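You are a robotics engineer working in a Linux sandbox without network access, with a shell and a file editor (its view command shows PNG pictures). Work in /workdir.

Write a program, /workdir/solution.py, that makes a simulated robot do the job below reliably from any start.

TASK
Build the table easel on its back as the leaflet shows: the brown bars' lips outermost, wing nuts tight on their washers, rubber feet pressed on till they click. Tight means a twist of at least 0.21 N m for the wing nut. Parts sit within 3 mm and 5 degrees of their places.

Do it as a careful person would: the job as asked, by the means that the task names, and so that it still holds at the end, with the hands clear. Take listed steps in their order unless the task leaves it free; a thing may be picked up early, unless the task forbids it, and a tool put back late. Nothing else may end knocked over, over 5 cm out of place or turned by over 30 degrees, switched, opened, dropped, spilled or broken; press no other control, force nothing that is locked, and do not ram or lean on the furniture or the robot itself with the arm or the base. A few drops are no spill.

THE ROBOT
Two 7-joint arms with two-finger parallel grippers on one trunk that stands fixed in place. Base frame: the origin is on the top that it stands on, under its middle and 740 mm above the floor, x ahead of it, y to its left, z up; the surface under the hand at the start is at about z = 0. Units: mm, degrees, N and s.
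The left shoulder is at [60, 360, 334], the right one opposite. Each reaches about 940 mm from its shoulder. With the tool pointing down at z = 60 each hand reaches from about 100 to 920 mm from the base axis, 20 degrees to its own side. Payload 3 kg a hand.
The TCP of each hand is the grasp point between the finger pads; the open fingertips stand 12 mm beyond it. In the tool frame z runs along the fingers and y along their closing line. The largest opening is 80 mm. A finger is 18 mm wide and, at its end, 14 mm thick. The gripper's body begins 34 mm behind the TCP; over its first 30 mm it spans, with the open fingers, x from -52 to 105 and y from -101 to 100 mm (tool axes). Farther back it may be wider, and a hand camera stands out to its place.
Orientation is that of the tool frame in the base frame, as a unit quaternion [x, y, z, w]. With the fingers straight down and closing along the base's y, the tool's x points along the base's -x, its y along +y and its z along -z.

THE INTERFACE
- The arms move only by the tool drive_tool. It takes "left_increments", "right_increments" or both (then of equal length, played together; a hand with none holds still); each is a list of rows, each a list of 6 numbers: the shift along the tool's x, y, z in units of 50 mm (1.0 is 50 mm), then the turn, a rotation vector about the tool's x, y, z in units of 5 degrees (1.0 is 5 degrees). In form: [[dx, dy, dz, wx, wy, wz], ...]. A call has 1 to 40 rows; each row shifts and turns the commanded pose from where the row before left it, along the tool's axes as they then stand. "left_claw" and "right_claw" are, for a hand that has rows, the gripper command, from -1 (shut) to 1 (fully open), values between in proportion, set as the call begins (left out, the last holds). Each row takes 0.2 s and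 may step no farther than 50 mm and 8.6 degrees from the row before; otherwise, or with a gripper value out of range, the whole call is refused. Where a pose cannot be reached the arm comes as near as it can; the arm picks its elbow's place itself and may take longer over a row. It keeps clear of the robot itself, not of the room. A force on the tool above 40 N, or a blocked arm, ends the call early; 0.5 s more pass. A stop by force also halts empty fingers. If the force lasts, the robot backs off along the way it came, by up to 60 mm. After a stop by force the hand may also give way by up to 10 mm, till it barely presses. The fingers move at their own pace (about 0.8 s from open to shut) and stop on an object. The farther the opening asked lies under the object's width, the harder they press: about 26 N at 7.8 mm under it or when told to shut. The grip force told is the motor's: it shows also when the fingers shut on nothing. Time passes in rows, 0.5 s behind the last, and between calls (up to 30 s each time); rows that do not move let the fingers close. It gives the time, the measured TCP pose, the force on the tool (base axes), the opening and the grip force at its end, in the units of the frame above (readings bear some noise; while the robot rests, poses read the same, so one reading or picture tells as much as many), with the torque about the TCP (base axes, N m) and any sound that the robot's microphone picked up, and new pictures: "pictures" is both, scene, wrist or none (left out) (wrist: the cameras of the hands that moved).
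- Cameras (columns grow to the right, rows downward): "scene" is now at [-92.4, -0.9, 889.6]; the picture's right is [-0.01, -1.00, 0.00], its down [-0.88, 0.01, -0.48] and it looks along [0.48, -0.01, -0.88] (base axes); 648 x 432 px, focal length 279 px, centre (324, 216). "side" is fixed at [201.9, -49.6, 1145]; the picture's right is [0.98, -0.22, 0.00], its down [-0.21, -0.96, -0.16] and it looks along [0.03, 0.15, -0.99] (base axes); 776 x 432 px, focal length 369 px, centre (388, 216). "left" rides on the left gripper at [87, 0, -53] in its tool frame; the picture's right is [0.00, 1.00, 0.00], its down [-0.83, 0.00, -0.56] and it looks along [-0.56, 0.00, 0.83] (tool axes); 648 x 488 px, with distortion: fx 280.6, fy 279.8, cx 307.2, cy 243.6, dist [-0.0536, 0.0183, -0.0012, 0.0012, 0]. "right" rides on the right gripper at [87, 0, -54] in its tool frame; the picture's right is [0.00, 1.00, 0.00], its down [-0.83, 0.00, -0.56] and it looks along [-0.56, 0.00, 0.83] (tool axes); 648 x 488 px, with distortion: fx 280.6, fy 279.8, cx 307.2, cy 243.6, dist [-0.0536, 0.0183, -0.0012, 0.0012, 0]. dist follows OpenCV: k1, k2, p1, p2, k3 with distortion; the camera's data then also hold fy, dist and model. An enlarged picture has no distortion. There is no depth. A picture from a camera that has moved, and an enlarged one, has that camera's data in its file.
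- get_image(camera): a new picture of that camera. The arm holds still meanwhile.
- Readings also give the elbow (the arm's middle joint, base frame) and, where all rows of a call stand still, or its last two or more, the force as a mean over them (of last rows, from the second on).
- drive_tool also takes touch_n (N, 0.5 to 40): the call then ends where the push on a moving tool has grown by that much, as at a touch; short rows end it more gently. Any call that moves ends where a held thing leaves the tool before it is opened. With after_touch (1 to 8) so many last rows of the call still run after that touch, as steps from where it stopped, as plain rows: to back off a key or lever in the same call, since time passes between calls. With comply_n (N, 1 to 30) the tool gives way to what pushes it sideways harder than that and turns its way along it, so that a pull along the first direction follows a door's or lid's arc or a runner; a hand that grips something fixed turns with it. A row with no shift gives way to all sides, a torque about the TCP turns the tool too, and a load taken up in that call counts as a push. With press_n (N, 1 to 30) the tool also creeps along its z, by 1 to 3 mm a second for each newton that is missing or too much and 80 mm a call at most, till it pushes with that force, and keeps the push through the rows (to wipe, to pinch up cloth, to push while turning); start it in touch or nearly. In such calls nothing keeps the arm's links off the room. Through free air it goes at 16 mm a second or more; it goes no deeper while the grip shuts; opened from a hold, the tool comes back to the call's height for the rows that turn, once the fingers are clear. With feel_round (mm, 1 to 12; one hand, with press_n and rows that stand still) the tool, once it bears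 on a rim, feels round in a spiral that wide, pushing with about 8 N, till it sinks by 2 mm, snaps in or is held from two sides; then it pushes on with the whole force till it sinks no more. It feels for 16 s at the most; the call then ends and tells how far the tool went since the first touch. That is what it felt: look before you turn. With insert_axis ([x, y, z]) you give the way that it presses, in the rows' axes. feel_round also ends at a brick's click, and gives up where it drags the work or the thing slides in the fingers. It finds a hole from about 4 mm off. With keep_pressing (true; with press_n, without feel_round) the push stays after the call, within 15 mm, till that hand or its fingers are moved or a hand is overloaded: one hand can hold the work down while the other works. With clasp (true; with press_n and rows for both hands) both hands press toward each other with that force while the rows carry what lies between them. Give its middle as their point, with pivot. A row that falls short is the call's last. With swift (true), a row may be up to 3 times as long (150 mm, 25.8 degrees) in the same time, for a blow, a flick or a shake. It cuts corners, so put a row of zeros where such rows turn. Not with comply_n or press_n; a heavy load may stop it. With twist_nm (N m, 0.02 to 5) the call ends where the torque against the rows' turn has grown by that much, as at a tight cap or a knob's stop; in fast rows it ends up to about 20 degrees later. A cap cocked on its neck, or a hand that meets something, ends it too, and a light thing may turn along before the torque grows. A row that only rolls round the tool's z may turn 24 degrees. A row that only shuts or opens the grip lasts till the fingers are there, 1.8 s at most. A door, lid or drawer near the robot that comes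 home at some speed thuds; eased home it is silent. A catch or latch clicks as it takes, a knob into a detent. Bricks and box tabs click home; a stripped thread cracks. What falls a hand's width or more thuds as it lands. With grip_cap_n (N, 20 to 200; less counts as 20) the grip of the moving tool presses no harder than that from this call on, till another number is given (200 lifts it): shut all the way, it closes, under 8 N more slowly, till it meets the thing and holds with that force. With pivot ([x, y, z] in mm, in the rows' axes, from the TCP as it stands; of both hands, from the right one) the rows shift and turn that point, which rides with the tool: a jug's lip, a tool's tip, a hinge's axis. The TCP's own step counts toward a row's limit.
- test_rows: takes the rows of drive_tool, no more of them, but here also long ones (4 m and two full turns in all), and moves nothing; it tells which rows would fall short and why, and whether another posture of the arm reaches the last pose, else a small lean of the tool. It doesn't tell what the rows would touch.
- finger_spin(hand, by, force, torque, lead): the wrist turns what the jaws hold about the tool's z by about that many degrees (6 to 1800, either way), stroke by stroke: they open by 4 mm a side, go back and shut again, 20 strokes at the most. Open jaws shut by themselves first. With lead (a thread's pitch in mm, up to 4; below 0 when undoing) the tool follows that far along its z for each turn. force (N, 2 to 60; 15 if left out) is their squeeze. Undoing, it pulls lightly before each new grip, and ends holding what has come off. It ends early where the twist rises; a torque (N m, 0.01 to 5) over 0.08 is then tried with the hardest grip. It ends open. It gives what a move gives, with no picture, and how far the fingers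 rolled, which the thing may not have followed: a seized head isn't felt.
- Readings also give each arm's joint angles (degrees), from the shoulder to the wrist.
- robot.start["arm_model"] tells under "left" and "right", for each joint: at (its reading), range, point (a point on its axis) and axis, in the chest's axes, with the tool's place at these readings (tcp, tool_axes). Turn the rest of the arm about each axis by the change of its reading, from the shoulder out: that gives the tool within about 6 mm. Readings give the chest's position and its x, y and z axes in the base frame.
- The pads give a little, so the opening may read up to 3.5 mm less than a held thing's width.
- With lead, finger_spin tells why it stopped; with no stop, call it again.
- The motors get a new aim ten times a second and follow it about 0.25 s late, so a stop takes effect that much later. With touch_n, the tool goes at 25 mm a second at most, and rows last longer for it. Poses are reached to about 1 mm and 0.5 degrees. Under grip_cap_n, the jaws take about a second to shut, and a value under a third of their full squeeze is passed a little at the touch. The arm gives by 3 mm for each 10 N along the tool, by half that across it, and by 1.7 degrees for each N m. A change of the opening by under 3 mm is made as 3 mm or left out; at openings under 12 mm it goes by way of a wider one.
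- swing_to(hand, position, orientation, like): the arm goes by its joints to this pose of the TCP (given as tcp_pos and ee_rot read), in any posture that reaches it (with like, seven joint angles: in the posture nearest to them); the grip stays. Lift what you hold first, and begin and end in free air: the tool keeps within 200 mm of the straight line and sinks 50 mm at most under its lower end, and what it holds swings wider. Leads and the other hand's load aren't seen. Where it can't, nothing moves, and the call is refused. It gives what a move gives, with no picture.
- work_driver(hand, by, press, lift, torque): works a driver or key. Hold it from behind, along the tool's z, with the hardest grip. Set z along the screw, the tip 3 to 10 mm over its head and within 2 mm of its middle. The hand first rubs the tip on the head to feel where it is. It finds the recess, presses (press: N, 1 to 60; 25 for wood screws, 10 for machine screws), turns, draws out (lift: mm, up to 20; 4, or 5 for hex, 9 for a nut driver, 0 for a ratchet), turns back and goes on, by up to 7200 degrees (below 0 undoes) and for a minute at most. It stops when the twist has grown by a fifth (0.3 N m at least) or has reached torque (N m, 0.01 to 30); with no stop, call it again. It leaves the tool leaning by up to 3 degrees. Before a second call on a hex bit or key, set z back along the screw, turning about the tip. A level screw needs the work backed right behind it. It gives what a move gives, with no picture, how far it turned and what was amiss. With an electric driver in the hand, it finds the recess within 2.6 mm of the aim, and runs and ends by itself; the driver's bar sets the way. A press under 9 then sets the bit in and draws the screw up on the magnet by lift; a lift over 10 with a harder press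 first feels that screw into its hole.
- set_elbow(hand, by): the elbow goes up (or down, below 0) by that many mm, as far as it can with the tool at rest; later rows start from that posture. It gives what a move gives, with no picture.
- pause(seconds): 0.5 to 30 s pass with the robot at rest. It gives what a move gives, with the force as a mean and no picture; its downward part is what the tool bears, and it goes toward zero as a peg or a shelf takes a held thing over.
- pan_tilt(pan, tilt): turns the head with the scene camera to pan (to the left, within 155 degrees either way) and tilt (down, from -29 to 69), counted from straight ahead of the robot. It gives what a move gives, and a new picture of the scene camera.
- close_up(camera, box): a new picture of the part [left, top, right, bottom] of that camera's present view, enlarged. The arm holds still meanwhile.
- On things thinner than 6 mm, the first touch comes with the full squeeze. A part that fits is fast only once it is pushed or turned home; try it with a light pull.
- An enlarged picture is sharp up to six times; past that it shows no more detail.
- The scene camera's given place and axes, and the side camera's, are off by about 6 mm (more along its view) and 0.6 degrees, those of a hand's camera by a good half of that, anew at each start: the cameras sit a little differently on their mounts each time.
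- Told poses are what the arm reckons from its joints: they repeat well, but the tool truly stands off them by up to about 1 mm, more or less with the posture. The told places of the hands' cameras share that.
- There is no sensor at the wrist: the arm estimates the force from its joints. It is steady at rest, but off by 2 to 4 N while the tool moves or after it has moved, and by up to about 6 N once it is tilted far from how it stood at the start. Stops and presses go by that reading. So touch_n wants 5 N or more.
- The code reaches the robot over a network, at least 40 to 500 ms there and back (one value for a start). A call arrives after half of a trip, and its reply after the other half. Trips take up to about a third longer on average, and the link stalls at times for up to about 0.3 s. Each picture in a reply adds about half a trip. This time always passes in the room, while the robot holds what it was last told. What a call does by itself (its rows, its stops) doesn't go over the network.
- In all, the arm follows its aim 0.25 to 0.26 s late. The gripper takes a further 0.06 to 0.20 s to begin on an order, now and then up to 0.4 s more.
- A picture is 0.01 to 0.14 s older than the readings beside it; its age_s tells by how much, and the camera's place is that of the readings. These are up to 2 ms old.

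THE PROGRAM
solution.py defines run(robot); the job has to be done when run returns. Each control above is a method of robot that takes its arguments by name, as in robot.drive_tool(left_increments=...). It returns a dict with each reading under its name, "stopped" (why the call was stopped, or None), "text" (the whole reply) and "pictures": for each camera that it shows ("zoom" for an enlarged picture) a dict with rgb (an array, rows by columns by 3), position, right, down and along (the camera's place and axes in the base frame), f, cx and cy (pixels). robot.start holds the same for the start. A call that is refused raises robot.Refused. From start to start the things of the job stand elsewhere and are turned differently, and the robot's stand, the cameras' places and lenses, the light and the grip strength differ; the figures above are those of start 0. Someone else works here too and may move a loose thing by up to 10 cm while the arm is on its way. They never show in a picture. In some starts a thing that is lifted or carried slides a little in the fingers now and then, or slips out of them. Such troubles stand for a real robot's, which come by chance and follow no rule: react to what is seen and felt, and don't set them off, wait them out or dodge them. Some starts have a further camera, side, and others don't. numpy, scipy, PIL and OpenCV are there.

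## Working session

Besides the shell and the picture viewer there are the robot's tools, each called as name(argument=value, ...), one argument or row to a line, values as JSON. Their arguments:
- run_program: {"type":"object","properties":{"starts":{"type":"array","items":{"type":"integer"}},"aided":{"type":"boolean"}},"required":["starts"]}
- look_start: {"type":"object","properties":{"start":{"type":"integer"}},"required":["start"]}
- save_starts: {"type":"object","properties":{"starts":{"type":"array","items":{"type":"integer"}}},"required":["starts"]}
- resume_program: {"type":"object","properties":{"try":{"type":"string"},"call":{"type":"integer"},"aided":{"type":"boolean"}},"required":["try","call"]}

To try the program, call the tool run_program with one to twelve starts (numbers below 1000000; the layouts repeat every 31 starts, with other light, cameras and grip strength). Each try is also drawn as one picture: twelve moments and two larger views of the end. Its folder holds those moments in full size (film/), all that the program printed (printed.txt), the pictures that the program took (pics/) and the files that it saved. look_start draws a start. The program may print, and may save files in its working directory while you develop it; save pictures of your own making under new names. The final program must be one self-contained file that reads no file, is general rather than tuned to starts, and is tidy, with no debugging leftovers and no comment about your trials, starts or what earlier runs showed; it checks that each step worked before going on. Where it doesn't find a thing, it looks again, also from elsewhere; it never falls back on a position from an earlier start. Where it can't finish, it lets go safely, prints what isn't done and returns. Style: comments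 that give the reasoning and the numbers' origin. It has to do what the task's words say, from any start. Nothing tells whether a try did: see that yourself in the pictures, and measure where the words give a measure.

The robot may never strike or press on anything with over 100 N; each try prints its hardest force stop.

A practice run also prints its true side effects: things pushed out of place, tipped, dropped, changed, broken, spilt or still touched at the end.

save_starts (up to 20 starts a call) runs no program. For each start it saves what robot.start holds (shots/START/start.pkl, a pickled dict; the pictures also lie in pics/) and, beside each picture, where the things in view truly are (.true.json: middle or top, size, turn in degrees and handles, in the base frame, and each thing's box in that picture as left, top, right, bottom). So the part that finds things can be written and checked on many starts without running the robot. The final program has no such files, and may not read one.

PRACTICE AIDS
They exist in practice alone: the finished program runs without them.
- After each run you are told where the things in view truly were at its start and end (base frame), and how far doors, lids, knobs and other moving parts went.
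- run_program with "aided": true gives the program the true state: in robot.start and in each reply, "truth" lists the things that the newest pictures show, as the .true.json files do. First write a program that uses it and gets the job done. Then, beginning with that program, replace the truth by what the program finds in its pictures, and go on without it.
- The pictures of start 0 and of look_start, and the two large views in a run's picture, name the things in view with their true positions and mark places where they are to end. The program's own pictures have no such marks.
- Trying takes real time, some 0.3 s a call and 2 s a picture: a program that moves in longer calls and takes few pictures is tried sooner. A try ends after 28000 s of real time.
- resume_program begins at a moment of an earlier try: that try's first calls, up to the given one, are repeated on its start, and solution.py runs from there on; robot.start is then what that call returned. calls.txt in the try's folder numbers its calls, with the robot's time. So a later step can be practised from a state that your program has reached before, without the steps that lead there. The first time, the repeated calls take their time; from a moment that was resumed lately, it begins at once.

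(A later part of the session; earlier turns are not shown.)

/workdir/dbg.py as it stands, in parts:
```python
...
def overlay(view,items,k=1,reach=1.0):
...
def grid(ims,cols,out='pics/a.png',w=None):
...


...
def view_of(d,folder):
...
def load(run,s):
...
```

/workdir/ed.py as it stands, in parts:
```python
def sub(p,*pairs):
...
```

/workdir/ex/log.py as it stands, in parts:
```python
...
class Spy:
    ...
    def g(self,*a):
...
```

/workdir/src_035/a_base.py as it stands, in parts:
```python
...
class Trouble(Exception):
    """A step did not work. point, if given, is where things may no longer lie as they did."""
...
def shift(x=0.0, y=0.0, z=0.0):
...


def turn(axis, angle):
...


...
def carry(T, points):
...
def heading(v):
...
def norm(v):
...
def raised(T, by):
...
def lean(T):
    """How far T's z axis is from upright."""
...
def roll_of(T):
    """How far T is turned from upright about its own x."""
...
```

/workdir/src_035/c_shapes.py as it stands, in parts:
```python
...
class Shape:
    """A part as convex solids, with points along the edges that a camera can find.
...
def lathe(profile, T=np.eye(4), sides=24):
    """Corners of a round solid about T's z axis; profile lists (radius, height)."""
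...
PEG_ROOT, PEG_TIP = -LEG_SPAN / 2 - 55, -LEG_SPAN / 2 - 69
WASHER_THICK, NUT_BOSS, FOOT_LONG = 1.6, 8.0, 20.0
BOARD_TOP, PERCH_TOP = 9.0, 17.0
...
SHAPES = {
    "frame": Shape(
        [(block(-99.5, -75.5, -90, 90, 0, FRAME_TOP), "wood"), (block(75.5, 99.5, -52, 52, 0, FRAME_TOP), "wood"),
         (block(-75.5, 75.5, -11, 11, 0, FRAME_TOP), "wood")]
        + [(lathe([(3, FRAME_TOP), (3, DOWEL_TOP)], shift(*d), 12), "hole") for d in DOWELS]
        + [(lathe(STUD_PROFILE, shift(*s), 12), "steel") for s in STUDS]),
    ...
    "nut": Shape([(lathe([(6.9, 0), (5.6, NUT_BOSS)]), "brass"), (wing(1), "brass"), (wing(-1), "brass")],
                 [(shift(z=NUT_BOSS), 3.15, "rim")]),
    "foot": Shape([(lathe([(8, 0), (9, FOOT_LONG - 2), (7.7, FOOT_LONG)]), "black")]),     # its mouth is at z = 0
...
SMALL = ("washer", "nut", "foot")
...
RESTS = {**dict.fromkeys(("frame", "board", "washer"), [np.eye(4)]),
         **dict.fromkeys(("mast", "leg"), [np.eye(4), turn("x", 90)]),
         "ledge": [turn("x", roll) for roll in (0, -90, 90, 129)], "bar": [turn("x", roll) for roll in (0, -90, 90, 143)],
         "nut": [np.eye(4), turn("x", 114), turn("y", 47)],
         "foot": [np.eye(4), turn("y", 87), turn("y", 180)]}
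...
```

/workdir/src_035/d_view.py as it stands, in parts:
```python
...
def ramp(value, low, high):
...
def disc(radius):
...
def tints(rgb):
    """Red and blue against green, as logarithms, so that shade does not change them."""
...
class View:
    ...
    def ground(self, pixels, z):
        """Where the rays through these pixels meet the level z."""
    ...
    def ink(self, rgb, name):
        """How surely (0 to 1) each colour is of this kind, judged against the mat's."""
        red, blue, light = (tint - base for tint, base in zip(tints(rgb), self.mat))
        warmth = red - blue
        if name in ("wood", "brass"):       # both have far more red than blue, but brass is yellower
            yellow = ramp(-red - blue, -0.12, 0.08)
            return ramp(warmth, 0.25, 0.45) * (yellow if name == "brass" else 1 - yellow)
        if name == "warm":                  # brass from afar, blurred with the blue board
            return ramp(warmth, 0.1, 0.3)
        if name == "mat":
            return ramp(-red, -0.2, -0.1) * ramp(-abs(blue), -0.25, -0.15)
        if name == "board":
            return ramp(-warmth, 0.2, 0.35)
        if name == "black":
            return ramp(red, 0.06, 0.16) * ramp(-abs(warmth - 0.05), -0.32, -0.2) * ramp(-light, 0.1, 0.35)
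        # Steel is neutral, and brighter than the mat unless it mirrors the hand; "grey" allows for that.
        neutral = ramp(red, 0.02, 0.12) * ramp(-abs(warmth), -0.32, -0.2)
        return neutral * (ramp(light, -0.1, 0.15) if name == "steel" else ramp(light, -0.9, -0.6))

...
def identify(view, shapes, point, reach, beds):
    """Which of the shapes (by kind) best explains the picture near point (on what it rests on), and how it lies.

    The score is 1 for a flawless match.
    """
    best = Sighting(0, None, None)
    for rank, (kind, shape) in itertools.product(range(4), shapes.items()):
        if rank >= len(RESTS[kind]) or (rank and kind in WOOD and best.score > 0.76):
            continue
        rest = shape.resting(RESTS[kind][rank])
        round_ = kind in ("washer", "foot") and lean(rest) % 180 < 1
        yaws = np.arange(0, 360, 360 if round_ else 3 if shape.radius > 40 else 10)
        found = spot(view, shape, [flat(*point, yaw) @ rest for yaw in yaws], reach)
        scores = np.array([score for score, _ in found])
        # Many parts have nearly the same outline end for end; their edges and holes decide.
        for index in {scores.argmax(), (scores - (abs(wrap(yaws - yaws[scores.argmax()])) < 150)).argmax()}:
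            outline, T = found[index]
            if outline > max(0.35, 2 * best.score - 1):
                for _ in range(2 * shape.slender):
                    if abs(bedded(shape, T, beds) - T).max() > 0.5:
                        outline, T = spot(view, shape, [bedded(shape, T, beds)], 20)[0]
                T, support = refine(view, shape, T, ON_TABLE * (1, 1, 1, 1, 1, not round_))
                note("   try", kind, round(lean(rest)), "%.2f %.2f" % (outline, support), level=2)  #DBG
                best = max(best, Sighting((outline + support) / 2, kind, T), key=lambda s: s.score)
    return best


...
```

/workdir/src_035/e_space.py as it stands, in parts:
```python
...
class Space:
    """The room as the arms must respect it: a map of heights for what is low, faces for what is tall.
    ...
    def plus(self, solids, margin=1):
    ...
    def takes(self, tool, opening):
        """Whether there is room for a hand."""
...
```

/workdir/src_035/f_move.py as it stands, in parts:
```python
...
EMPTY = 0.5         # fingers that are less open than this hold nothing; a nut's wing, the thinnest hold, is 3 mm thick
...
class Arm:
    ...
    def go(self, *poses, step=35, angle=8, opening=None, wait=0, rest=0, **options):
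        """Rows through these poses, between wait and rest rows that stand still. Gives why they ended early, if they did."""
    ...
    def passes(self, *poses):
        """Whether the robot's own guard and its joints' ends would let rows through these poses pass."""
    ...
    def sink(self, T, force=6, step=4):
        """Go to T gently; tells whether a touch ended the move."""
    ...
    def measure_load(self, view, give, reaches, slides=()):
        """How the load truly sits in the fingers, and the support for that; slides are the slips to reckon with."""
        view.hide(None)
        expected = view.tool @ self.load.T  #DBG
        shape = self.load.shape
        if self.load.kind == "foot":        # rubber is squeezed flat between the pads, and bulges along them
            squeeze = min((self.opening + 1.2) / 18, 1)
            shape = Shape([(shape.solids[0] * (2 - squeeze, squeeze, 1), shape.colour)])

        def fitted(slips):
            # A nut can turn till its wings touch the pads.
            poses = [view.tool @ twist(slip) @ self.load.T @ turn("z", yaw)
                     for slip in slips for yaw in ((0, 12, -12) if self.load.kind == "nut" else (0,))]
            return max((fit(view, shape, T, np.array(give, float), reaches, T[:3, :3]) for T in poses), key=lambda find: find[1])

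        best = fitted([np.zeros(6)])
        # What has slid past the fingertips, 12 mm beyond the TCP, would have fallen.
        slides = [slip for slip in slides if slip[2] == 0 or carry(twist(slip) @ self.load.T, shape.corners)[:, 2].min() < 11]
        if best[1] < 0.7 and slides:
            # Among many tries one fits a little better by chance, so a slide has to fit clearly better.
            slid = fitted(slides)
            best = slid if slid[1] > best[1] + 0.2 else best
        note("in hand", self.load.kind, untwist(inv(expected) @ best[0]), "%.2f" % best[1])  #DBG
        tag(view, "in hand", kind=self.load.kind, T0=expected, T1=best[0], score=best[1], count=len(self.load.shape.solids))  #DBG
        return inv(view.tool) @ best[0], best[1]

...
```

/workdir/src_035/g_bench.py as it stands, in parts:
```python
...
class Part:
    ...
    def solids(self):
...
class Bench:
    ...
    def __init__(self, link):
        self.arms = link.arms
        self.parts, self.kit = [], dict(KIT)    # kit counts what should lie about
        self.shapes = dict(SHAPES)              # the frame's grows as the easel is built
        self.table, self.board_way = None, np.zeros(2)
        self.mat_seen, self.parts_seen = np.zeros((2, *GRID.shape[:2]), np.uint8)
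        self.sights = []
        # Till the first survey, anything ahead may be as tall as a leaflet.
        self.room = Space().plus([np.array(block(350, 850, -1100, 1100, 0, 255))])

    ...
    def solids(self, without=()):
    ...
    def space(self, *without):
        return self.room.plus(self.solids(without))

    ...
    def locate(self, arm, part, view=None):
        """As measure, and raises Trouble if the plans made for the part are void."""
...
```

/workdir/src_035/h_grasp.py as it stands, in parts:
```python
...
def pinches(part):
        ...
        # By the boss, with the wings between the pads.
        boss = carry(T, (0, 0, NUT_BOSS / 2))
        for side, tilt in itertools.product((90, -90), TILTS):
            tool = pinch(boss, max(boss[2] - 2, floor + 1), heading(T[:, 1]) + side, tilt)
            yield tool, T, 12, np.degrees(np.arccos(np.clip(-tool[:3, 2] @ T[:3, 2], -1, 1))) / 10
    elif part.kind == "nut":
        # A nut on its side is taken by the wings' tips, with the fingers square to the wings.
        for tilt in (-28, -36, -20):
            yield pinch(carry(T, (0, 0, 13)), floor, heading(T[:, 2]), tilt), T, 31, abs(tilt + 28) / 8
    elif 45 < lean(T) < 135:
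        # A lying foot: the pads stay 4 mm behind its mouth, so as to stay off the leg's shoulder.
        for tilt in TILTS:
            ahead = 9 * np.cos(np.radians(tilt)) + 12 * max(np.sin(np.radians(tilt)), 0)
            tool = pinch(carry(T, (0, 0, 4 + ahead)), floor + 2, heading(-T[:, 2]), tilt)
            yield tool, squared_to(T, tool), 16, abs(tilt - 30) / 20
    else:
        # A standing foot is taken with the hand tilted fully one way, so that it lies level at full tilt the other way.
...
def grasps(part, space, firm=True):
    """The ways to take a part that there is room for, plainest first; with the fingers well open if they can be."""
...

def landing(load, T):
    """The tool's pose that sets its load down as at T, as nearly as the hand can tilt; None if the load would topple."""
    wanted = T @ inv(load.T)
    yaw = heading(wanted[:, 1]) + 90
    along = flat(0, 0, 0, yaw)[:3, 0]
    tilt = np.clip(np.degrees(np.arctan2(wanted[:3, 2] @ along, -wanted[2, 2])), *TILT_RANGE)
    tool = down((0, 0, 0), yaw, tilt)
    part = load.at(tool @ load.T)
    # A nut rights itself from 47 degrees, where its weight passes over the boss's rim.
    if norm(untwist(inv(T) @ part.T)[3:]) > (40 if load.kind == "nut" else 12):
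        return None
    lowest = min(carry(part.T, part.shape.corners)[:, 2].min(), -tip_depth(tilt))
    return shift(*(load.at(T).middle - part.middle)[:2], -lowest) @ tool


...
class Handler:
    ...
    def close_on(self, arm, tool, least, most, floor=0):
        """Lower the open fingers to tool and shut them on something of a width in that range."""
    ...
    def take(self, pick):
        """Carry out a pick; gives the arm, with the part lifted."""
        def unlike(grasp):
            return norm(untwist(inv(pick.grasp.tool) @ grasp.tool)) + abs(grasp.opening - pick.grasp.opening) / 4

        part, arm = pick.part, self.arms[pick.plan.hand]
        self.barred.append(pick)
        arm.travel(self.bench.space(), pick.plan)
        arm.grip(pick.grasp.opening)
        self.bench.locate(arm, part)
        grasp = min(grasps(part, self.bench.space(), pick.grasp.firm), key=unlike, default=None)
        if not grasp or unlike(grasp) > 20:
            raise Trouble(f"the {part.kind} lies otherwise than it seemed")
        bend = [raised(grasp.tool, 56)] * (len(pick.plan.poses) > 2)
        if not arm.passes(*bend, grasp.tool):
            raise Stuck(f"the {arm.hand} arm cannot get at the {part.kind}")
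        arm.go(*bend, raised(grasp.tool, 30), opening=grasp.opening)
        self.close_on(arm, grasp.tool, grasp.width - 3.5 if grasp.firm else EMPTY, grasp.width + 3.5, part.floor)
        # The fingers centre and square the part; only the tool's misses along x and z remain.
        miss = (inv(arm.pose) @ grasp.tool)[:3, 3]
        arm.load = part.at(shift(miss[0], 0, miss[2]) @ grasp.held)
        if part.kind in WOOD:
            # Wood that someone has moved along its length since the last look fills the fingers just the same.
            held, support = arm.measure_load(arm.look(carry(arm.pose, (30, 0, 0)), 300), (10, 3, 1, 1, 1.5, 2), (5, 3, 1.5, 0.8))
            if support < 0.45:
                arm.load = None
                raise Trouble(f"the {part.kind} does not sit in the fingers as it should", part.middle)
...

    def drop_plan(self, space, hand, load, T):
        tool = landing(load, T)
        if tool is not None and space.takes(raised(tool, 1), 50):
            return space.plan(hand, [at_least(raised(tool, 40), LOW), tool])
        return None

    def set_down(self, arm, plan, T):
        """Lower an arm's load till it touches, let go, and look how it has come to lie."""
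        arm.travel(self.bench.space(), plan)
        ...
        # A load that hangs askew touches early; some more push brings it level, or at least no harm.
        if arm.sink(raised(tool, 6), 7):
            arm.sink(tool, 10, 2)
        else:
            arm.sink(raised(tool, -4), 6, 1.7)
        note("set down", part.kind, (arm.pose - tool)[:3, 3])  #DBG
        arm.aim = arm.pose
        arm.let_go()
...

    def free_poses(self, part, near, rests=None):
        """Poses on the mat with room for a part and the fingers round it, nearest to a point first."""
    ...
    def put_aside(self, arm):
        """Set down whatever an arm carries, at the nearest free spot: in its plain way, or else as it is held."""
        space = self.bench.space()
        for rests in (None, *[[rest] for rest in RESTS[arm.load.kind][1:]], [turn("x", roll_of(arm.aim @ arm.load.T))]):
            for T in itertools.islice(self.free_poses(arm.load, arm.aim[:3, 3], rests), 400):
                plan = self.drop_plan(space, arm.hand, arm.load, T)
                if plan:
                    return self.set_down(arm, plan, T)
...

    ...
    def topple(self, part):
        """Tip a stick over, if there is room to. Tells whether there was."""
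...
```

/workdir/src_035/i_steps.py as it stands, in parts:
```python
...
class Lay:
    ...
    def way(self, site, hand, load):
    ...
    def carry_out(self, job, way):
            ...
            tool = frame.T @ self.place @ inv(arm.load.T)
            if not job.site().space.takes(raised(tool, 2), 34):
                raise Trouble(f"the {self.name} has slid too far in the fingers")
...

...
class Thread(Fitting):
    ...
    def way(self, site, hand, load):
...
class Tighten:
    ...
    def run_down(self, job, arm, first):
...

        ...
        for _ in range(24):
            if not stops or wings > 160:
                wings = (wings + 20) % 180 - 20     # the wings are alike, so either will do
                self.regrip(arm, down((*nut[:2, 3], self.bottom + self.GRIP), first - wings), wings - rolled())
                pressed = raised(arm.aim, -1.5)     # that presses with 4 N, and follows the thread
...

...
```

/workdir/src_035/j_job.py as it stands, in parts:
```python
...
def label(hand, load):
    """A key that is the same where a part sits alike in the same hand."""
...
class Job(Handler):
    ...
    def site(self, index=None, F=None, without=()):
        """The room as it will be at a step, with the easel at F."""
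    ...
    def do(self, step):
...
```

```bash
cd /workdir && cat > e1.py <<'EOF'
from ed import *
# 1: set down however it hangs
sub('h_grasp.py','''def landing(load, T):
    """The tool's pose that sets its load down as at T, as nearly as the hand can tilt; None if the load would topple."""''',
'''def landing(load, T, leeway=12):
    """The tool's pose that sets its load down as at T, as nearly as the hand can tilt; None if not within leeway."""''',
'''> (40 if load.kind == "nut" else 12):''','''> max(leeway, 40 * (load.kind == "nut")):''',
'''    def drop_plan(self, space, hand, load, T):
        tool = landing(load, T)''','''    def drop_plan(self, space, hand, load, T, leeway=12):
        tool = landing(load, T, leeway)''',
'''at the nearest free spot: in its plain way, or else as it is held."""
        space = self.bench.space()
        for rests in (None, *[[rest] for rest in RESTS[arm.load.kind][1:]], [turn("x", roll_of(arm.aim @ arm.load.T))]):
            for T in itertools.islice(self.free_poses(arm.load, arm.aim[:3, 3], rests), 400):
                plan = self.drop_plan(space, arm.hand, arm.load, T)
''','''at the nearest free spot: in its plain way, or else in any way."""
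        space = self.bench.space()
        ways = [None, *[[rest] for rest in RESTS[arm.load.kind][1:]], [turn("x", roll_of(arm.aim @ arm.load.T))]]
        for leeway, rests in itertools.product((12, 35, 180), ways):
            for T in itertools.islice(self.free_poses(arm.load, arm.aim[:3, 3], rests), 400):
                plan = self.drop_plan(space, arm.hand, arm.load, T, leeway)
''')
# 2
sub('i_steps.py','''            if not job.site().space.takes(raised(tool, 2), 34):''',
'''            if not (job.site().space.takes(raised(tool, 2), 34) and arm.passes(raised(tool, self.hover), tool)):''')
# 7
sub('f_move.py','''        if self.load.kind == "foot":        # rubber is squeezed flat between the pads, and bulges along them
            squeeze = min((self.opening + 1.2) / 18, 1)
            shape = Shape([(shape.solids[0] * (2 - squeeze, squeeze, 1), shape.colour)])''',
'''        if self.load.kind == "foot":        # rubber is squeezed flat between the pads
            shape = Shape([(shape.solids[0] * (1, min((self.opening + 0.8) / 18, 1), 1), shape.colour)])''')
EOF
python e1.py; cat ed.py; cat dbg.py; cat lg sp; cat sh.py; ls runs 2>/dev/null | tail -3; ls
```

```text
def sub(p,*pairs):
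    p='src/'+p if '/' not in p else p
    s=open(p).read()
    for a,b in zip(pairs[::2],pairs[1::2]):
        assert s.count(a)==1,(p,a,s.count(a)); s=s.replace(a,b)
    open(p,'w').write(s)
def cut(p,a,b,new):
    p='src/'+p if '/' not in p else p
    s=open(p).read(); assert s.count(a)==1,(a,s.count(a)); i=s.index(a); j=s.index(b,i) if b else len(s); open(p,'w').write(s[:i]+new+s[j:])
import pickle,glob,json,os,time
exec(''.join(open(f).read() for f in sorted(glob.glob('src/*.py'))))
np.set_printoptions(precision=2,suppress=True,linewidth=200)
def overlay(view,items,k=1,reach=1.0):
    im=cv2.resize(view.rgb.astype(np.uint8)[...,::-1].copy(),None,fx=k,fy=k,interpolation=cv2.INTER_CUBIC)
    for shape,T in items:
        P,found,n,sc,w=find_edges(view,shape,T,reach); P=shape.point[P]
        for p,f,ww in zip(view.project(carry(T,P)),found,w):
            cv2.circle(im,tuple(((p+.5)*k*8-4).astype(int)),8,(0,0,255) if ww>.3 else (255,0,255),-1,cv2.LINE_AA,3)
    return im
def grid(ims,cols,out='pics/a.png',w=None):
    if w: ims=[cv2.resize(i,(w,w*3//4),interpolation=cv2.INTER_AREA) for i in ims]
    ims=list(ims)
    while len(ims)%cols: ims.append(ims[0]*0)
    cv2.imwrite(out,np.vstack([np.hstack(ims[i:i+cols]) for i in range(0,len(ims),cols)]))


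LEVEL=1
def note(*a,level=1):
    if level<=LEVEL: print(*a)
def tag(*a,**k): pass
@lru_cache(None)
def pic_index(folder):
    ns=[int(l.split()[0]) for l in open(folder+'/spy.txt') if ' close_up ' in l[:30] and 'REFUSED' not in l]
    return dict(zip(ns,sorted(glob.glob(folder+'/pics/*_zoom.png'),key=lambda f:int(os.path.basename(f).split('_')[0]))))
def pic_of(d,folder):
    return pic_index(folder)[d['n']]
KIND={'frame':'frame','leg':'leg','mast':'mast','ledge':'ledge','bar':'bar','washer':'washer','nut':'nut','foot':'foot','board':'board'}
def true_parts(s):
    import lay
    return [(t['name'].split()[-1],np.array(t['centre']),t['yaw'],t['tilt']) for t in lay.truth(s%31) if t['name'].split()[-1] in KIND]
def view_of(d,folder):
    v=View.__new__(View); v.rgb=cv2.imread(pic_of(d,folder))[...,::-1].astype(np.float32); v.size=np.array(v.rgb.shape[1::-1])
    for k in ('tool','T','opening','mat','f','centre'): setattr(v,k,d[k])
    v.hiders=[carry(v.tool,s) for s in hand_solids(v.opening)]; v.inked=lru_cache(None)(lambda name: v.ink(cv2.GaussianBlur(v.rgb,(0,0),0.8),name)); v.d=d; v.hiders=d.get('hiders',v.hiders); v.known=d.get("known",[]); v.screens=d.get("screens",[]); v.blob=d.get('blob')
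    return v
def load(run,s):
    folder='runs/%03d_start%d'%(run,s); c=pickle.load(open(folder+'/views.pkl','rb')); c['folder']=folder; return c
def old_views(s):
    c=pickle.load(open(f'runs/023_start{s}/cap.pkl','rb')); FX=pickle.load(open('seat023.pkl','rb')); out=[]
    for d in c['survey']:
        T=d['told']; pic=dict(rgb=d['rgb'],f=d['f'][0],cx=d['centre'][0]+.5,cy=d['centre'][1]+.5,right=T[:3,0],down=T[:3,1],along=T[:3,2])
        v=View(pic,d['tool'][:3,3],d['opening'],MOUNT@FX[s,d['hand']],None); v.who=d['hand']; out.append(v)
    for v in out: v.mat=mat_colour([u for u in out if u.who==v.who][-1].rgb)
    return out
#!/bin/bash
# lg RUN START from to [width]
awk -v a=$3 -v b=$4 '$1>=a && $1<=b' runs/$1_start$2/log.txt | grep -v " tent \|calibrate\| stroke .* None " | sed -e 's/  */ /g; s/\[ /[/g; s/ \]/]/g; s/\. / /g; s/\.\]/]/g; s/stopped in row.*measured one/STOP/; s/\(\.[0-9][0-9]\)[0-9]*/\1/g' | cut -c1-${5:-150}
#!/bin/bash
# sp RUN START from to [width]
awk -v a=$3 -v b=$4 '$1>=a && $1<=b' runs/$1_start$2/spy.txt | sed -e "s/_increments//; s/drive_tool //; s/'//g; s/the commanded pose is now the measured one//; s/[a-z]* joints allow a turn about the tools z of: \[[^]]*\]//; s/, /,/g; s/\.0\([],]\)/\1/g" | cut -c1-${5:-230}
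# python sh.py RUN START n1 n2 ... : tagged views with the fitted edges (red) ; -0 prefix shows the expected pose
from dbg import *
import sys
c=load(int(sys.argv[1]),int(sys.argv[2])); ims=[]
for a in sys.argv[3:]:
    if a.startswith('w='): continue
    n=int(a.strip('er')); D=[d for d in c['views'] if d['n']==n]; d=D[0]; v=view_of(d,c['folder']); items=[]
    for d in D:
        if 'kind' in d and 'r' not in a:
            T=d['T0'] if 'e' in a or d['T1'] is None else d['T1']
            sh=SHAPES[d['kind']] if d['kind']!='frame' else [easel(k) for k in range(20) if len(easel(k).solids)==d['count']][0]
            items.append((sh,T))
    im=overlay(v,items); cv2.putText(im,'%s %s %.2f'%(a,d['name'],d.get('score',0)),(8,28),0,.9,(0,255,255),2); ims.append(im)
w=[int(a[2:]) for a in sys.argv if a.startswith('w=')]
grid(ims,min(len(ims),3 if len(ims)!=4 else 2),w=w[0] if w else 480)
035_start240
035_start242
035_start245
build.py
d0.txt
d1.txt
dbg.py
dry.py
e1.py
ed.py
ex
fix0.pkl
fix_r0.pkl
fixes023.pkl
lay.py
lg
log.txt
mont.py
mp.py
o1
o2
p0.prof
pics
probes.pkl
runs
seat023.pkl
sh.py
shots
show.py
sol029.py
solution.py
sp
src
src_034
src_035
src_0700
st.pkl
st16.pkl
st23.pkl
start0
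stops.pkl
t.py
t10.py
t11.py
t12.py
t13.py
t14.py
t15.py
t16.py
t17.py
t18.py
t19.py
t2.py
t20.py
t21.py
t22.py
t23.py
t24.py
t25.py
t26.py
t27.py
t28.py
t29.py
t3.py
t30.py
t31.py
t32.py
t33.py
t34.py
t35.py
t4.py
t40.py
t41.py
t42.py
t43.py
t5.py
t6.py
t7.py
t8.py
t9.py
t_bundle.py
```

```bash
cd /workdir && ./lg 035 227 925 965 200; echo; ./lg 035 232 1085 1125 200; echo; ./lg 035 242 940 985 200
```

```text
929 1561 set down foot [0.58 0.72 2.1]
933 1565 seen ['foot'] [435 -235 9] 15 foot 0.96 87 [435.78 -240.17 8.05] -179
933 1565 STEP foot 1
933 1565 fetch foot 1 left [425.79 -240.36 8.57] costs 0.5 0.4 0.2
943 1582 TROUBLE the foot was not where it had been
953 1598 seen ['board'] [298 -279 10] 68 board 0.73 0 [297.66 -280.26 0] 0
954 1598 seen ['foot'] [447 -184 10] 13 foot 0.96 87 [452.65 -176.41 8.05] -127
955 1598 seen ['foot'] [520 -256 10] 12 foot 0.97 0 [519.39 -255.77 0] 0
961 1605 seen ['board'] [298 -278 10] 68 board 0.77 0 [297.49 -278.8 0] 0
961 1605 STEP foot 1
961 1605 fetch foot 1 right [446.67 -184.4 8.57] costs 0.3 3.9 0.6

1089 1707 seen ['foot'] [282 -313 10] 15 foot 0.98 0 [284.03 -311.56 0] 0
1093 1711 grip 13.8 12.5 19.5 [0.67 -0.44 0.55]
1099 1722 set down foot [-0.28 0.31 -0.6]
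1103 1726 seen ['foot'] [454 -382 10] 15 foot 0.64 0 [454.41 -382.81 0] 0
1103 1726 TROUBLE the foot was not where it had been
1110 1738 locate frame 0.70 [0.42 2.2 -0]
1112 1738 seen ['foot'] [455 -384 10] 13 foot 0.97 0 [454.16 -384.21 0] 0
1112 1738 STEP foot 2
1112 1738 fetch foot 2 right [454.16 -384.21 10] costs 0.9 0.3 0.5
1117 1746 seen ['foot'] [454 -384 10] 15 foot 0.98 0 [454.55 -384.31 0] 0
1121 1751 grip 13.9 12.5 19.5 [-0.05 -1.09 0.1]

941 1528 stroke 0 39 STOP opening 11.3 torque 0.29 z 53.8
942 1530 stroke 39 53 STOP opening 11.3 torque 0.14 z 54.2
943 1531 stroke 53 64 STOP opening 11.0 torque 0.26 z 54.7
946 1534 on stud nut 4 [-0.16 -1.06 -0.05 0 0 16.44] 0.84
948 1536 STEP foot 1
948 1536 move foot right [316.59 -75.96 8.05] 0.0 
959 1564 TROUBLE the foot was not where it had been
966 1571 seen ['board'] [305 -263 10] 68 board 0.96 0 [304.42 -263.52 0] 0
967 1571 seen ['foot'] [396 -245 10] 13 foot 0.97 87 [385.8 -244.15 8.05] -10
968 1571 seen ['foot'] [407 -328 10] 12 foot 0.96 0 [406.64 -326.65 0] 0
968 1571 STEP foot 1
968 1571 move foot left [287.04 -47.68 8.05] 0.0 
979 1601 seen ['foot'] [396 -246 9] 15 foot 0.94 87 [386.75 -243.44 8.05] -10
983 1606 grip 13.6 12.5 19.5 [0.28 0.32 0.85]
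```

```bash
cd /workdir && cat > t44.py <<'EOF'
from dbg import *
import sys
ims=[]
for f in sorted(glob.glob('runs/035_start*'))+sorted(glob.glob('runs/034_start*')):
    s=int(f.split('start')[1]); c=load(int(f[5:8]),s); st=[]
    for d in [d for d in c['views'] if d['name']=='station'][:7]:
        v=view_of(d,c['folder'])
        red,blue,light=(t-b for t,b in zip(tints(cv2.GaussianBlur(v.rgb,(0,0),0.8)),v.mat))
        m=cv2.erode((v.inked('mat')>0.5).astype(np.uint8),disc(1))>0
        st.append(red[m])
        lab,n=ndimage.label(cv2.morphologyEx((m&(red<-0.2)).astype(np.uint8),cv2.MORPH_OPEN,disc(1)))
        for i in range(1,n+1):
            b=lab==i
            if b.sum()>25:
                p=np.argwhere(b).mean(0); g=v.ground(p[::-1],0)
                print(s,d['n'],b.sum(),g[:2].round(),'red %.2f blue %.2f light %.2f'%(np.median(red[b]),np.median(blue[b]),np.median(light[b])))
    r=np.concatenate(st); print(s,'pct',np.percentile(r,[0.05,0.3,1,5,50,95]))
EOF
python t44.py 2>&1 | awk '{print}' | head -120
```

```text
218 9 134 [309. 380.] red -0.51 blue 0.16 light 0.42
218 9 43 [787. 218.] red -0.49 blue 0.14 light 0.20
218 13 127 [310. 386.] red -0.55 blue 0.17 light 0.39
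218 13 46 [785. 436.] red -0.51 blue 0.13 light 0.17
218 17 142 [309. 391.] red -0.62 blue 0.17 light 0.37
218 17 36 [785. 651.] red -0.52 blue 0.13 light 0.16
218 31 168 [308. 399.] red -0.71 blue 0.16 light 0.25
218 pct [-0.43 -0.06 -0.05 -0.04 -0.    0.04]
221 9 136 [311. 280.] red -0.62 blue 0.17 light 0.44
221 9 27 [641. 309.] red -0.46 blue 0.11 light 0.23
221 9 43 [786.  41.] red -0.50 blue 0.13 light 0.31
221 13 133 [310. 285.] red -0.56 blue 0.17 light 0.48
221 13 46 [786. 252.] red -0.54 blue 0.13 light 0.34
221 17 131 [309. 291.] red -0.62 blue 0.17 light 0.40
221 17 28 [639. 562.] red -0.48 blue 0.11 light 0.18
221 17 41 [786. 465.] red -0.54 blue 0.13 light 0.26
221 31 146 [310. 297.] red -0.63 blue 0.17 light 0.17
221 pct [-0.41 -0.05 -0.04 -0.03 -0.    0.07]
222 9 134 [308. 688.] red -0.59 blue 0.18 light 0.42
222 9 29 [638. 926.] red -0.55 blue 0.10 light 0.08
222 15 154 [308. 694.] red -0.71 blue 0.17 light 0.49
222 21 63 [310. 695.] red -0.72 blue 0.17 light 0.46
222 pct [-0.12 -0.04 -0.04 -0.03  0.    0.04]
225 9 134 [311. 737.] red -0.64 blue 0.17 light 0.34
225 9 41 [783. 898.] red -0.53 blue 0.11 light 0.16
225 16 147 [312. 743.] red -0.66 blue 0.17 light 0.34
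225 pct [-0.06 -0.05 -0.04 -0.03 -0.    0.06]
227 9 136 [311. 686.] red -0.59 blue 0.17 light 0.41
227 9 26 [641. 920.] red -0.53 blue 0.10 light 0.09
227 16 151 [311. 690.] red -0.70 blue 0.17 light 0.42
227 16 45 [ 786. 1006.] red -0.52 blue 0.11 light 0.08
227 21 164 [312. 694.] red -0.75 blue 0.17 light 0.45
227 pct [-0.31 -0.05 -0.04 -0.03 -0.    0.04]
228 9 143 [310. 177.] red -0.56 blue 0.17 light 0.55
228 13 116 [310. 183.] red -0.48 blue 0.18 light 0.60
228 17 111 [310. 188.] red -0.49 blue 0.17 light 0.47
228 30 153 [309. 194.] red -0.58 blue 0.16 light 0.37
228 30 33 [791. 487.] red -0.44 blue 0.10 light 0.01
228 35 168 [310. 200.] red -0.66 blue 0.16 light 0.36
228 pct [-0.37 -0.05 -0.04 -0.03 -0.    0.03]
231 9 133 [311. 689.] red -0.56 blue 0.17 light 0.36
231 16 143 [311. 694.] red -0.63 blue 0.17 light 0.36
231 21 83 [314. 695.] red -0.71 blue 0.17 light 0.45
231 pct [-0.11 -0.05 -0.05 -0.03 -0.    0.04]
232 9 143 [305. 791.] red -0.54 blue 0.17 light 0.41
232 9 35 [ 787. 1001.] red -0.47 blue 0.11 light 0.09
232 16 160 [305. 797.] red -0.61 blue 0.17 light 0.41
232 pct [-0.07 -0.05 -0.04 -0.03  0.    0.07]
236 9 132 [312. 739.] red -0.56 blue 0.18 light 0.38
236 16 156 [313. 745.] red -0.62 blue 0.18 light 0.41
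236 pct [-0.07 -0.04 -0.04 -0.03  0.    0.04]
240 9 121 [310. 688.] red -0.45 blue 0.17 light 0.41
240 16 148 [310. 694.] red -0.55 blue 0.17 light 0.27
240 22 84 [311. 697.] red -0.69 blue 0.18 light 0.35
240 pct [-0.1  -0.04 -0.04 -0.03  0.    0.04]
242 9 142 [309. 688.] red -0.65 blue 0.17 light 0.40
242 14 153 [309. 694.] red -0.71 blue 0.17 light 0.50
242 14 43 [ 780. 1005.] red -0.49 blue 0.12 light 0.20
242 20 167 [309. 700.] red -0.73 blue 0.17 light 0.49
242 pct [-0.34 -0.05 -0.05 -0.03 -0.    0.04]
245 9 125 [309. 687.] red -0.48 blue 0.16 light 0.38
245 16 141 [310. 693.] red -0.55 blue 0.16 light 0.25
245 22 149 [310. 698.] red -0.57 blue 0.16 light 0.34
245 pct [-0.16 -0.06 -0.05 -0.04 -0.    0.09]
187 8 131 [308. 381.] red -0.48 blue 0.17 light 0.39
187 8 34 [781. 226.] red -0.46 blue 0.11 light 0.14
187 11 122 [308. 386.] red -0.53 blue 0.17 light 0.42
187 11 36 [781. 437.] red -0.49 blue 0.12 light 0.15
187 14 143 [307. 392.] red -0.57 blue 0.17 light 0.40
187 14 35 [779. 648.] red -0.47 blue 0.11 light 0.15
187 26 167 [307. 399.] red -0.69 blue 0.17 light 0.30
187 pct [-0.38 -0.05 -0.04 -0.03  0.    0.04]
191 8 134 [311. 688.] red -0.55 blue 0.17 light 0.41
191 13 157 [311. 694.] red -0.66 blue 0.17 light 0.38
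191 18 155 [312. 699.] red -0.80 blue 0.17 light 0.39
191 198 319 [310. 694.] red -0.76 blue 0.17 light 0.34
191 198 34 [469. 849.] red -0.40 blue 0.11 light -0.04
191 pct [-0.53 -0.06 -0.05 -0.04 -0.    0.04]
192 10 141 [257. 790.] red -0.55 blue 0.17 light 0.42
192 10 37 [ 688. 1000.] red -0.50 blue 0.11 light 0.05
192 16 160 [257. 796.] red -0.58 blue 0.17 light 0.56
192 502 335 [256. 796.] red -0.61 blue 0.18 light 0.44
192 509 327 [253. 792.] red -0.43 blue 0.17 light 0.46
192 pct [-0.47 -0.06 -0.05 -0.03  0.    0.09]
194 8 143 [301. 740.] red -0.64 blue 0.17 light 0.36
194 8 27 [ 632. 1003.] red -0.49 blue 0.11 light 0.18
194 8 47 [779. 903.] red -0.52 blue 0.13 light 0.20
194 14 155 [301. 747.] red -0.66 blue 0.17 light 0.33
194 75 334 [300. 745.] red -0.61 blue 0.18 light 0.41
194 pct [-0.45 -0.05 -0.04 -0.03  0.    0.06]
196 8 119 [309. 688.] red -0.51 blue 0.18 light 0.36
196 14 147 [310. 694.] red -0.59 blue 0.18 light 0.24
196 19 163 [310. 699.] red -0.63 blue 0.18 light 0.31
196 pct [-0.21 -0.06 -0.05 -0.03  0.    0.04]
198 8 131 [311. 689.] red -0.57 blue 0.17 light 0.43
198 8 29 [643. 926.] red -0.47 blue 0.11 light 0.27
198 13 154 [311. 694.] red -0.67 blue 0.18 light 0.38
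198 17 39 [314. 693.] red -0.60 blue 0.17 light 0.42
198 pct [-0.08 -0.05 -0.04 -0.03 -0.01  0.03]
199 8 135 [309. 381.] red -0.53 blue 0.17 light 0.44
199 8 36 [785. 224.] red -0.46 blue 0.12 light 0.12
199 11 121 [309. 387.] red -0.49 blue 0.17 light 0.51
199 11 35 [786. 442.] red -0.48 blue 0.12 light 0.19
199 15 132 [309. 392.] red -0.58 blue 0.17 light 0.48
199 15 33 [784. 653.] red -0.43 blue 0.12 light 0.23
199 26 161 [311. 399.] red -0.69 blue 0.17 light 0.32
199 pct [-0.34 -0.04 -0.03 -0.03  0.    0.04]
200 8 126 [312. 688.] red -0.49 blue 0.17 light 0.41
200 14 147 [313. 694.] red -0.58 blue 0.17 light 0.32
200 18 167 [313. 700.] red -0.60 blue 0.17 light 0.40
200 109 365 [308. 697.] red -0.77 blue 0.17 light 0.41
200 pct [-0.5  -0.06 -0.05 -0.04 -0.    0.04]
201 8 138 [310. 791.] red -0.62 blue 0.18 light 0.43
201 8 37 [ 791. 1001.] red -0.48 blue 0.10 light 0.24
201 14 161 [310. 797.] red -0.66 blue 0.17 light 0.47
201 pct [-0.08 -0.06 -0.05 -0.04 -0.    0.04]
205 8 141 [307. 740.] red -0.62 blue 0.18 light 0.43
205 8 41 [778. 892.] red -0.56 blue 0.12 light 0.16
205 15 164 [307. 746.] red -0.68 blue 0.18 light 0.42
205 pct [-0.08 -0.07 -0.06 -0.04  0.    0.05]
```

```bash
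cd /workdir && grep -n "wing" runs/035_start*/log.txt runs/034_start*/log.txt | cut -c1-120; for n in $(grep "wing" runs/035_start221/log.txt | cut -d' ' -f1); do awk -v a=$((n-6)) -v b=$((n)) '$1>=a && $1<=b' runs/035_start221/log.txt | sed -e 's/stopped in row.*measured one/STOP/' | cut -c1-140; ./sp 035 221 $((n-1)) $n 260; done
```

```text
runs/035_start221/log.txt:284:906 1483 TROUBLE the fingers came down on a nut's wing
runs/035_start221/log.txt:290:935 1530 TROUBLE the fingers came down on a nut's wing
901 1469 stroke 0 180 None opening 11.2 torque 0.27 z 54.3
904 1478 stroke 0 167 STOP opening 11.2 torque 0.29 z 54.7
906 1483 TROUBLE the fingers came down on a nut's wing
905 1481.2 {right_claw: -0.52,right: 14x} | r p[213.4,37.2,75.4] F[0.7,1.8,-0.2] M[-0.33,-0.04,0.2] o19.1 q[104,15,-30,150,23,19,-134] 
906 1482.8 {touch_n: 7,right: 5x} | r p[212.8,37.6,61.9] F[-1.4,0.4,0.5] M[-0.18,-0.28,0.18] o19.1 q[101,17,-27,149,26,17,-137]  / stopped in row 5 (right hand): the force on the tool changed by as much as was asked; the commanded pose now lies on the rows lin
930 1517 on stud nut 4 [-1.07  0.19 -0.2   0.    0.   18.76] 0.82
933 1525 stroke 148 178 STOP opening 12.2 torque 0.61 z 53.7
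935 1530 TROUBLE the fingers came down on a nut's wing
934 1528.2 {right_claw: -0.52,right: 14x} | r p[213.9,37.7,75.6] F[0.9,0.8,1] M[-0.26,0.06,0.3] o19.1 q[29,15,34,150,-28,19,-86] 
935 1529.8 {touch_n: 7,right: 5x} | r p[213.3,37.6,62.2] F[0.7,-0.5,3.3] M[-0.05,-0.08,0.3] o19.1 q[34,18,29,149,-30,17,-84]  / stopped in row 5 (right hand): the force on the tool changed by as much as was asked; the commanded pose now lies on the rows line,a
```

```bash
cd /workdir && cat > e2.py <<'EOF'
from ed import *
sub('d_view.py','''return ramp(-red, -0.2, -0.1) * ramp(-abs(blue), -0.25, -0.15)''','''return ramp(-abs(red + 0.05), -0.25, -0.15) * ramp(-abs(blue), -0.25, -0.15)''',
'''itertools.product(range(4), shapes.items())''','''itertools.product(range(5), shapes.items())''')
sub('i_steps.py','''            if not stops or wings > 160:
                wings = (wings + 20) % 180 - 20     # the wings are alike, so either will do
''','''            if not stops or wings > 168:
                # The wings are alike, so either will do. Once the nut resists, they stay 25 degrees behind the pads.
                wings = max(wings - 205, -20) if stops else (wings + 20) % 180 - 20
''')
sub('c_shapes.py','''[(shift(z=NUT_BOSS), 3.15, "rim")]),''','''[(shift(z=NUT_BOSS), 3.15, "rim"), (turn("x", 180), 3.15, "rim")]),''',
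'''turn("x", 114), turn("y", 47)],''','''turn("x", 114), turn("y", 47), *[turn("x", 99) @ turn("z", roll) for roll in (10.6, -10.6)]],''',
'''WASHER_THICK, NUT_BOSS, FOOT_LONG = 1.6, 8.0, 20.0''','''WASHER_THICK, NUT_BOSS, NUT_SPAN, FOOT_LONG = 1.6, 8.0, 31, 20.0''')
sub('h_grasp.py','''heading(T[:, 2]), tilt), T, 31, abs''','''heading(T[:, 2]), tilt), T, NUT_SPAN, abs''',
'''        self.bench.locate(arm, part)
        grasp = min(grasps(part, self.bench.space(), pick.grasp.firm), key=unlike, default=None)
''','''        self.bench.locate(arm, part)
        # Two looks differ by a mm or two, and that must not undo a pick for which there was just room.
        for space in [self.bench.space()] + [Space()] * int(norm(part.middle - before) < 4):
            grasp = min(grasps(part, space, pick.grasp.firm), key=unlike, default=None)
            if grasp and unlike(grasp) < 20:
                break
        else:
            raise Trouble(f"the {part.kind} lies otherwise than it seemed")
''','''        if not grasp or unlike(grasp) > 20:
            raise Trouble(f"the {part.kind} lies otherwise than it seemed")
''','',
'''        part, arm = pick.part, self.arms[pick.plan.hand]
        self.barred''','''        part, before, arm = pick.part, pick.part.middle, self.arms[pick.plan.hand]
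        self.barred''',
'''        arm.go(*bend, raised(grasp.tool, 30), opening=grasp.opening)
        self.close_on(arm, grasp.tool, grasp.width - 3.5 if grasp.firm else EMPTY, grasp.width + 3.5, part.floor)
''','''        arm.go(*bend, raised(grasp.tool, 30), opening=min(grasp.opening, pick.grasp.opening + 2))
        # A nut that is taken by its wings' tips may roll over, and then hangs by its boss just as well.
        exact = grasp.firm and grasp.width != NUT_SPAN
        self.close_on(arm, grasp.tool, grasp.width - 3.5 if exact else EMPTY, grasp.width + 3.5, part.floor)
''',
'''        if arm.sink(raised(tool, 6), 7):
            arm.sink(tool, 10, 2)
        else:
            arm.sink(raised(tool, -4), 6, 1.7)
''','''        if not arm.sink(raised(tool, 6), 7):
            arm.sink(raised(tool, -4), 6, 1.7)
        elif part.kind in SMALL and self.tries < 6:
            self.bench.felt.append(lathe([(35, 0), (35, 30)], shift(*tool[:2, 3])))
            raise Trouble("something lay where a part was to be set down")
        else:
            arm.sink(tool, 10, 2)
''')
sub('g_bench.py','''        self.sights = []
        # Till''','''        self.sights, self.felt = [], []         # felt lists the obstacles that only a touch has shown
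        # Till''',
'''self.room.plus(self.solids(without))''','''self.room.plus(self.solids(without) + self.felt)''')
EOF
python e2.py; cat t33.py; ./lg 035 245 0 2000 130 | grep -n "nut" | sed -n 1,60p
```

```text
from dry import *
for i in map(int,sys.argv[1:]):
    r,job=setup(i); B=job.bench
    for p in B.parts:
        if p.kind in('board',): continue
        sp=B.space(*[o for o in B.parts if o.kind in WOOD and o is not p and (p.kind in SMALL or o.kind=='frame')])
        a=len(list(itertools.islice(job.picks(p,space=sp),3)))
        if a: continue
        m=list(itertools.islice(job.picks(p,space=sp,firm=False),6))
        print(i,p.kind,p.middle,'lean %.0f'%lean(p.T),'yaw %.0f'%heading(p.T[:,0]),'r %.0f'%min(norm((p.middle-SHOULDER[h])[:2]) for h in HANDS),'grasps',len(grasps(p,sp)),len(grasps(p,sp,False)),'makeshift picks',[(k.plan.hand[0],round(k.cost,1),k.plan.slack) for k in m],flush=True)
9:35 37 seen ['nut'] [109 -219 10] 16 nut 0.88 0 [109.96 -217.77 0] 0
10:36 37 seen ['nut'] [129 -140 10] 17 nut 0.87 0 [131.25 -140.72 0] 0
13:39 37 seen ['nut'] [372 -179 10] 15 nut 0.74 47 [363.13 -179.39 5.32] -10
18:48 49 seen ['nut'] [452 -404 10] 17 nut 0.9 0 [450.67 -403.42 0] 0
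64:169 194 seen ['nut'] [372 -177 10] 16 nut 0.58 47 [363.27 -178.65 5.32] -11
65:170 194 seen ['nut'] [450 -405 10] 17 nut 0.88 0 [450.43 -403.57 0] 0
66:176 202 seen ['nut'] [372 -179 10] 15 nut 0.73 47 [362.96 -179.34 5.32] -9
150:431 555 STEP nut 1
151:431 555 fetch nut 1 right [369.35 -180.38 11.35] costs 1.1 0.1 0.3
152:438 568 TROUBLE the nut was not where it had been
154:447 575 seen ['nut'] [404 -211 10] 17 nut 0.85 114 [395.55 -203.73 8.57] -45
157:450 575 STEP nut 1
158:450 575 fetch nut 1 left [131.25 -140.72 8.85] costs 0.0 0.4 0.1
159:458 597 seen ['nut'] [131 -141 9] 15 nut 0.84 0 [131.28 -140.94 -0] 0
161:467 607 in hand nut [-0.46 -0.18 0.23 0.5 3.6 0.35] 0.74
164:475 615 in hand nut [-0.27 -0.01 0.15 0.2 3.31 -0.61] 0.78
165:479 619 on stud nut 1 [0.16 -0.33 0.56 0 0 -0.48] 0.85
166:479 619 STEP tightening nut 1
169:498 650 on stud nut 1 [-0.1 0.06 0.28 0 0 -0.56] 0.89
173:545 775 on stud nut 1 [0.56 0.49 0.22 0 0 16.17] 0.77
174:547 777 STEP nut 2
175:547 777 fetch nut 2 right [450.43 -403.57 8.85] costs 0.0 0.0 0.2
176:554 787 seen ['nut'] [450 -404 9] 15 nut 0.88 0 [450.32 -403.46 -0] 0
178:563 798 in hand nut [-0.12 0.06 0.14 -0.47 -2.48 -0.29] 0.74
181:571 806 in hand nut [-0.29 -0 0.1 -0.25 -1.37 -0.44] 0.73
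182:575 811 on stud nut 2 [-1.27 0.1 0.64 0 0 -0.14] 0.86
183:575 811 STEP tightening nut 2
186:593 832 on stud nut 2 [-0.46 -0.6 0.64 0 0 0.75] 0.94
190:639 955 on stud nut 2 [0.03 -0.29 0.42 0 0 15.24] 0.74
191:641 958 STEP nut 3
192:641 958 move nut right [433.37 -187.8 8.57] 89.79 makeshift 18/0 slack 0
193:648 972 seen ['nut'] [401 -209 5] 15 nut 0.84 114 [395.3 -203.79 8.57] -45
195:658 986 set down nut [0.2 0.83 -0.5]
196:662 991 seen ['nut'] [441 -188 5] 15 nut 0.65 114 [438.62 -194.66 8.57] 38
197:662 991 move nut left [225.98 -114.15 0] 0.0 makeshift 12/-36 slack 0
198:673 1009 seen ['nut'] [110 -218 9] 15 nut 0.77 0 [110.04 -216.74 -0] 0
200:690 1036 set down nut [-0.08 -0.45 0.2]
201:694 1040 seen ['nut'] [226 -114 9] 15 nut 0.84 0 [225.46 -114.39 -0] 0
202:694 1040 fetch nut 3 left [225.46 -114.39 8.85] costs 0.0 0.3 0.1
203:699 1045 seen ['nut'] [225 -114 9] 15 nut 0.85 0 [225.61 -114.31 -0] 0
205:708 1054 in hand nut [0.02 -0.04 0.2 0.21 3.22 0.02] 0.72
208:714 1060 in hand nut [1.27 0.01 -0.09 -0.09 0.71 0.48] 0.71
209:718 1064 on stud nut 3 [0.3 0.12 0.53 0 0 0.56] 0.86
210:718 1064 STEP tightening nut 3
213:737 1092 on stud nut 3 [-0.4 0.54 0.35 0 0 0.45] 0.94
217:783 1213 on stud nut 3 [-0.14 1.1 0.21 0 0 16.74] 0.77
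218:785 1215 STEP nut 4
219:785 1215 move nut right [454.32 -227.44 8.57] 173.43 makeshift 32/0 slack 0
220:792 1231 seen ['nut'] [445 -190 5] 15 nut 0.71 0 [442.83 -189.4 -0] 0
221:792 1231 TROUBLE the nut had been moved
222:794 1233 STEP nut 4
223:794 1233 fetch nut 4 right [442.83 -189.4 8.85] costs 5.4 0.8 0.5
224:802 1242 seen ['nut'] [443 -189 9] 15 nut 0.72 114 [439.11 -192.44 8.57] 33
225:802 1242 TROUBLE the nut had been moved
226:804 1245 STEP nut 4
227:804 1245 move nut left [428.01 -182.56 8.57] 77.67 makeshift 32/0 slack 0
228:818 1267 seen ['nut'] [446 -188 5] 15 nut 0.66 0 [443.07 -189.8 0] 0
229:818 1267 TROUBLE the nut had been moved
230:820 1270 STEP nut 4
237:843 1322 fetch nut 4 right [443.07 -189.8 8.85] costs 5.4 0.8 0.3
```

```bash
cd /workdir && cat > t45.py <<'EOF'
from dbg import *
import sys,dbg
dbg.LEVEL=0
from collections import Counter
cnt=Counter(); ims=[]
for f in sorted(glob.glob('runs/035_start*')):
    s=int(f.split('start')[1]); c=load(35,s)
    for d in c['views']:
        if d['name']=='clue' and d['kind']=='nut' and d['score']>0.55:
            v=view_of(d,c['folder']); T0=d['T1']; z=round(carry(T0,SHAPES['nut'].corners)[:,2].min())
            p=carry(T0,SHAPES['nut'].middle); 
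            seen=identify(v,{'nut':SHAPES['nut']},np.r_[p[:2],z],15,Space())
            a,b=round(lean(T0)),round(lean(seen.T)); cnt[a,b]+=1
            if a!=b or abs(seen.score-d['score'])>0.05:
                print(s,d['n'],a,'%.2f'%d['score'],'->',b,'%.2f'%seen.score,p.round(),flush=True)
                if a!=b:
                    im=overlay(v,[(SHAPES['nut'],seen.T)]); cv2.putText(im,'%d %d %d>%d'%(s,d['n'],a,b),(8,28),0,.9,(0,255,255),2); ims.append(im)
print(cnt); grid(ims[:16],4,w=320)
EOF
OMP_NUM_THREADS=1 python t45.py 2>&1 | grep -v "^   try"
```

```text
228 542 114 0.77 -> 99 0.89 [ 439. -228.    5.]
228 650 114 0.72 -> 99 0.90 [ 439. -230.    5.]
228 667 114 0.80 -> 99 0.85 [ 432. -225.    5.]
228 680 114 0.70 -> 99 0.92 [ 434. -224.    5.]
245 662 114 0.65 -> 99 0.87 [ 445. -190.    5.]
245 792 0 0.71 -> 99 0.91 [ 443. -189.    9.]
245 802 114 0.72 -> 99 0.81 [ 446. -188.    5.]
245 818 0 0.66 -> 99 0.88 [ 443. -190.    9.]
245 848 114 0.72 -> 99 0.81 [ 446. -188.    5.]
245 859 0 0.71 -> 99 0.89 [ 444. -190.    9.]
245 864 47 0.65 -> 99 0.90 [ 441. -187.   11.]
245 894 47 0.60 -> 99 0.87 [ 445. -194.   11.]
245 903 114 0.57 -> 99 0.88 [ 445. -187.    5.]
245 910 114 0.62 -> 99 0.88 [ 445. -189.    5.]
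245 924 114 0.56 -> 99 0.75 [ 432. -154.    5.]
245 929 114 0.76 -> 99 0.89 [ 433. -155.    5.]
245 988 114 0.77 -> 99 0.91 [ 456. -224.    5.]
245 996 114 0.60 -> 99 0.83 [ 456. -225.    5.]
245 1033 114 0.58 -> 99 0.88 [350. -91.   5.]
245 1040 114 0.63 -> 99 0.91 [350. -90.   5.]
Counter({(0, 0): 139, (114, 114): 24, (114, 99): 15, (47, 47): 5, (0, 99): 3, (47, 99): 2})
```

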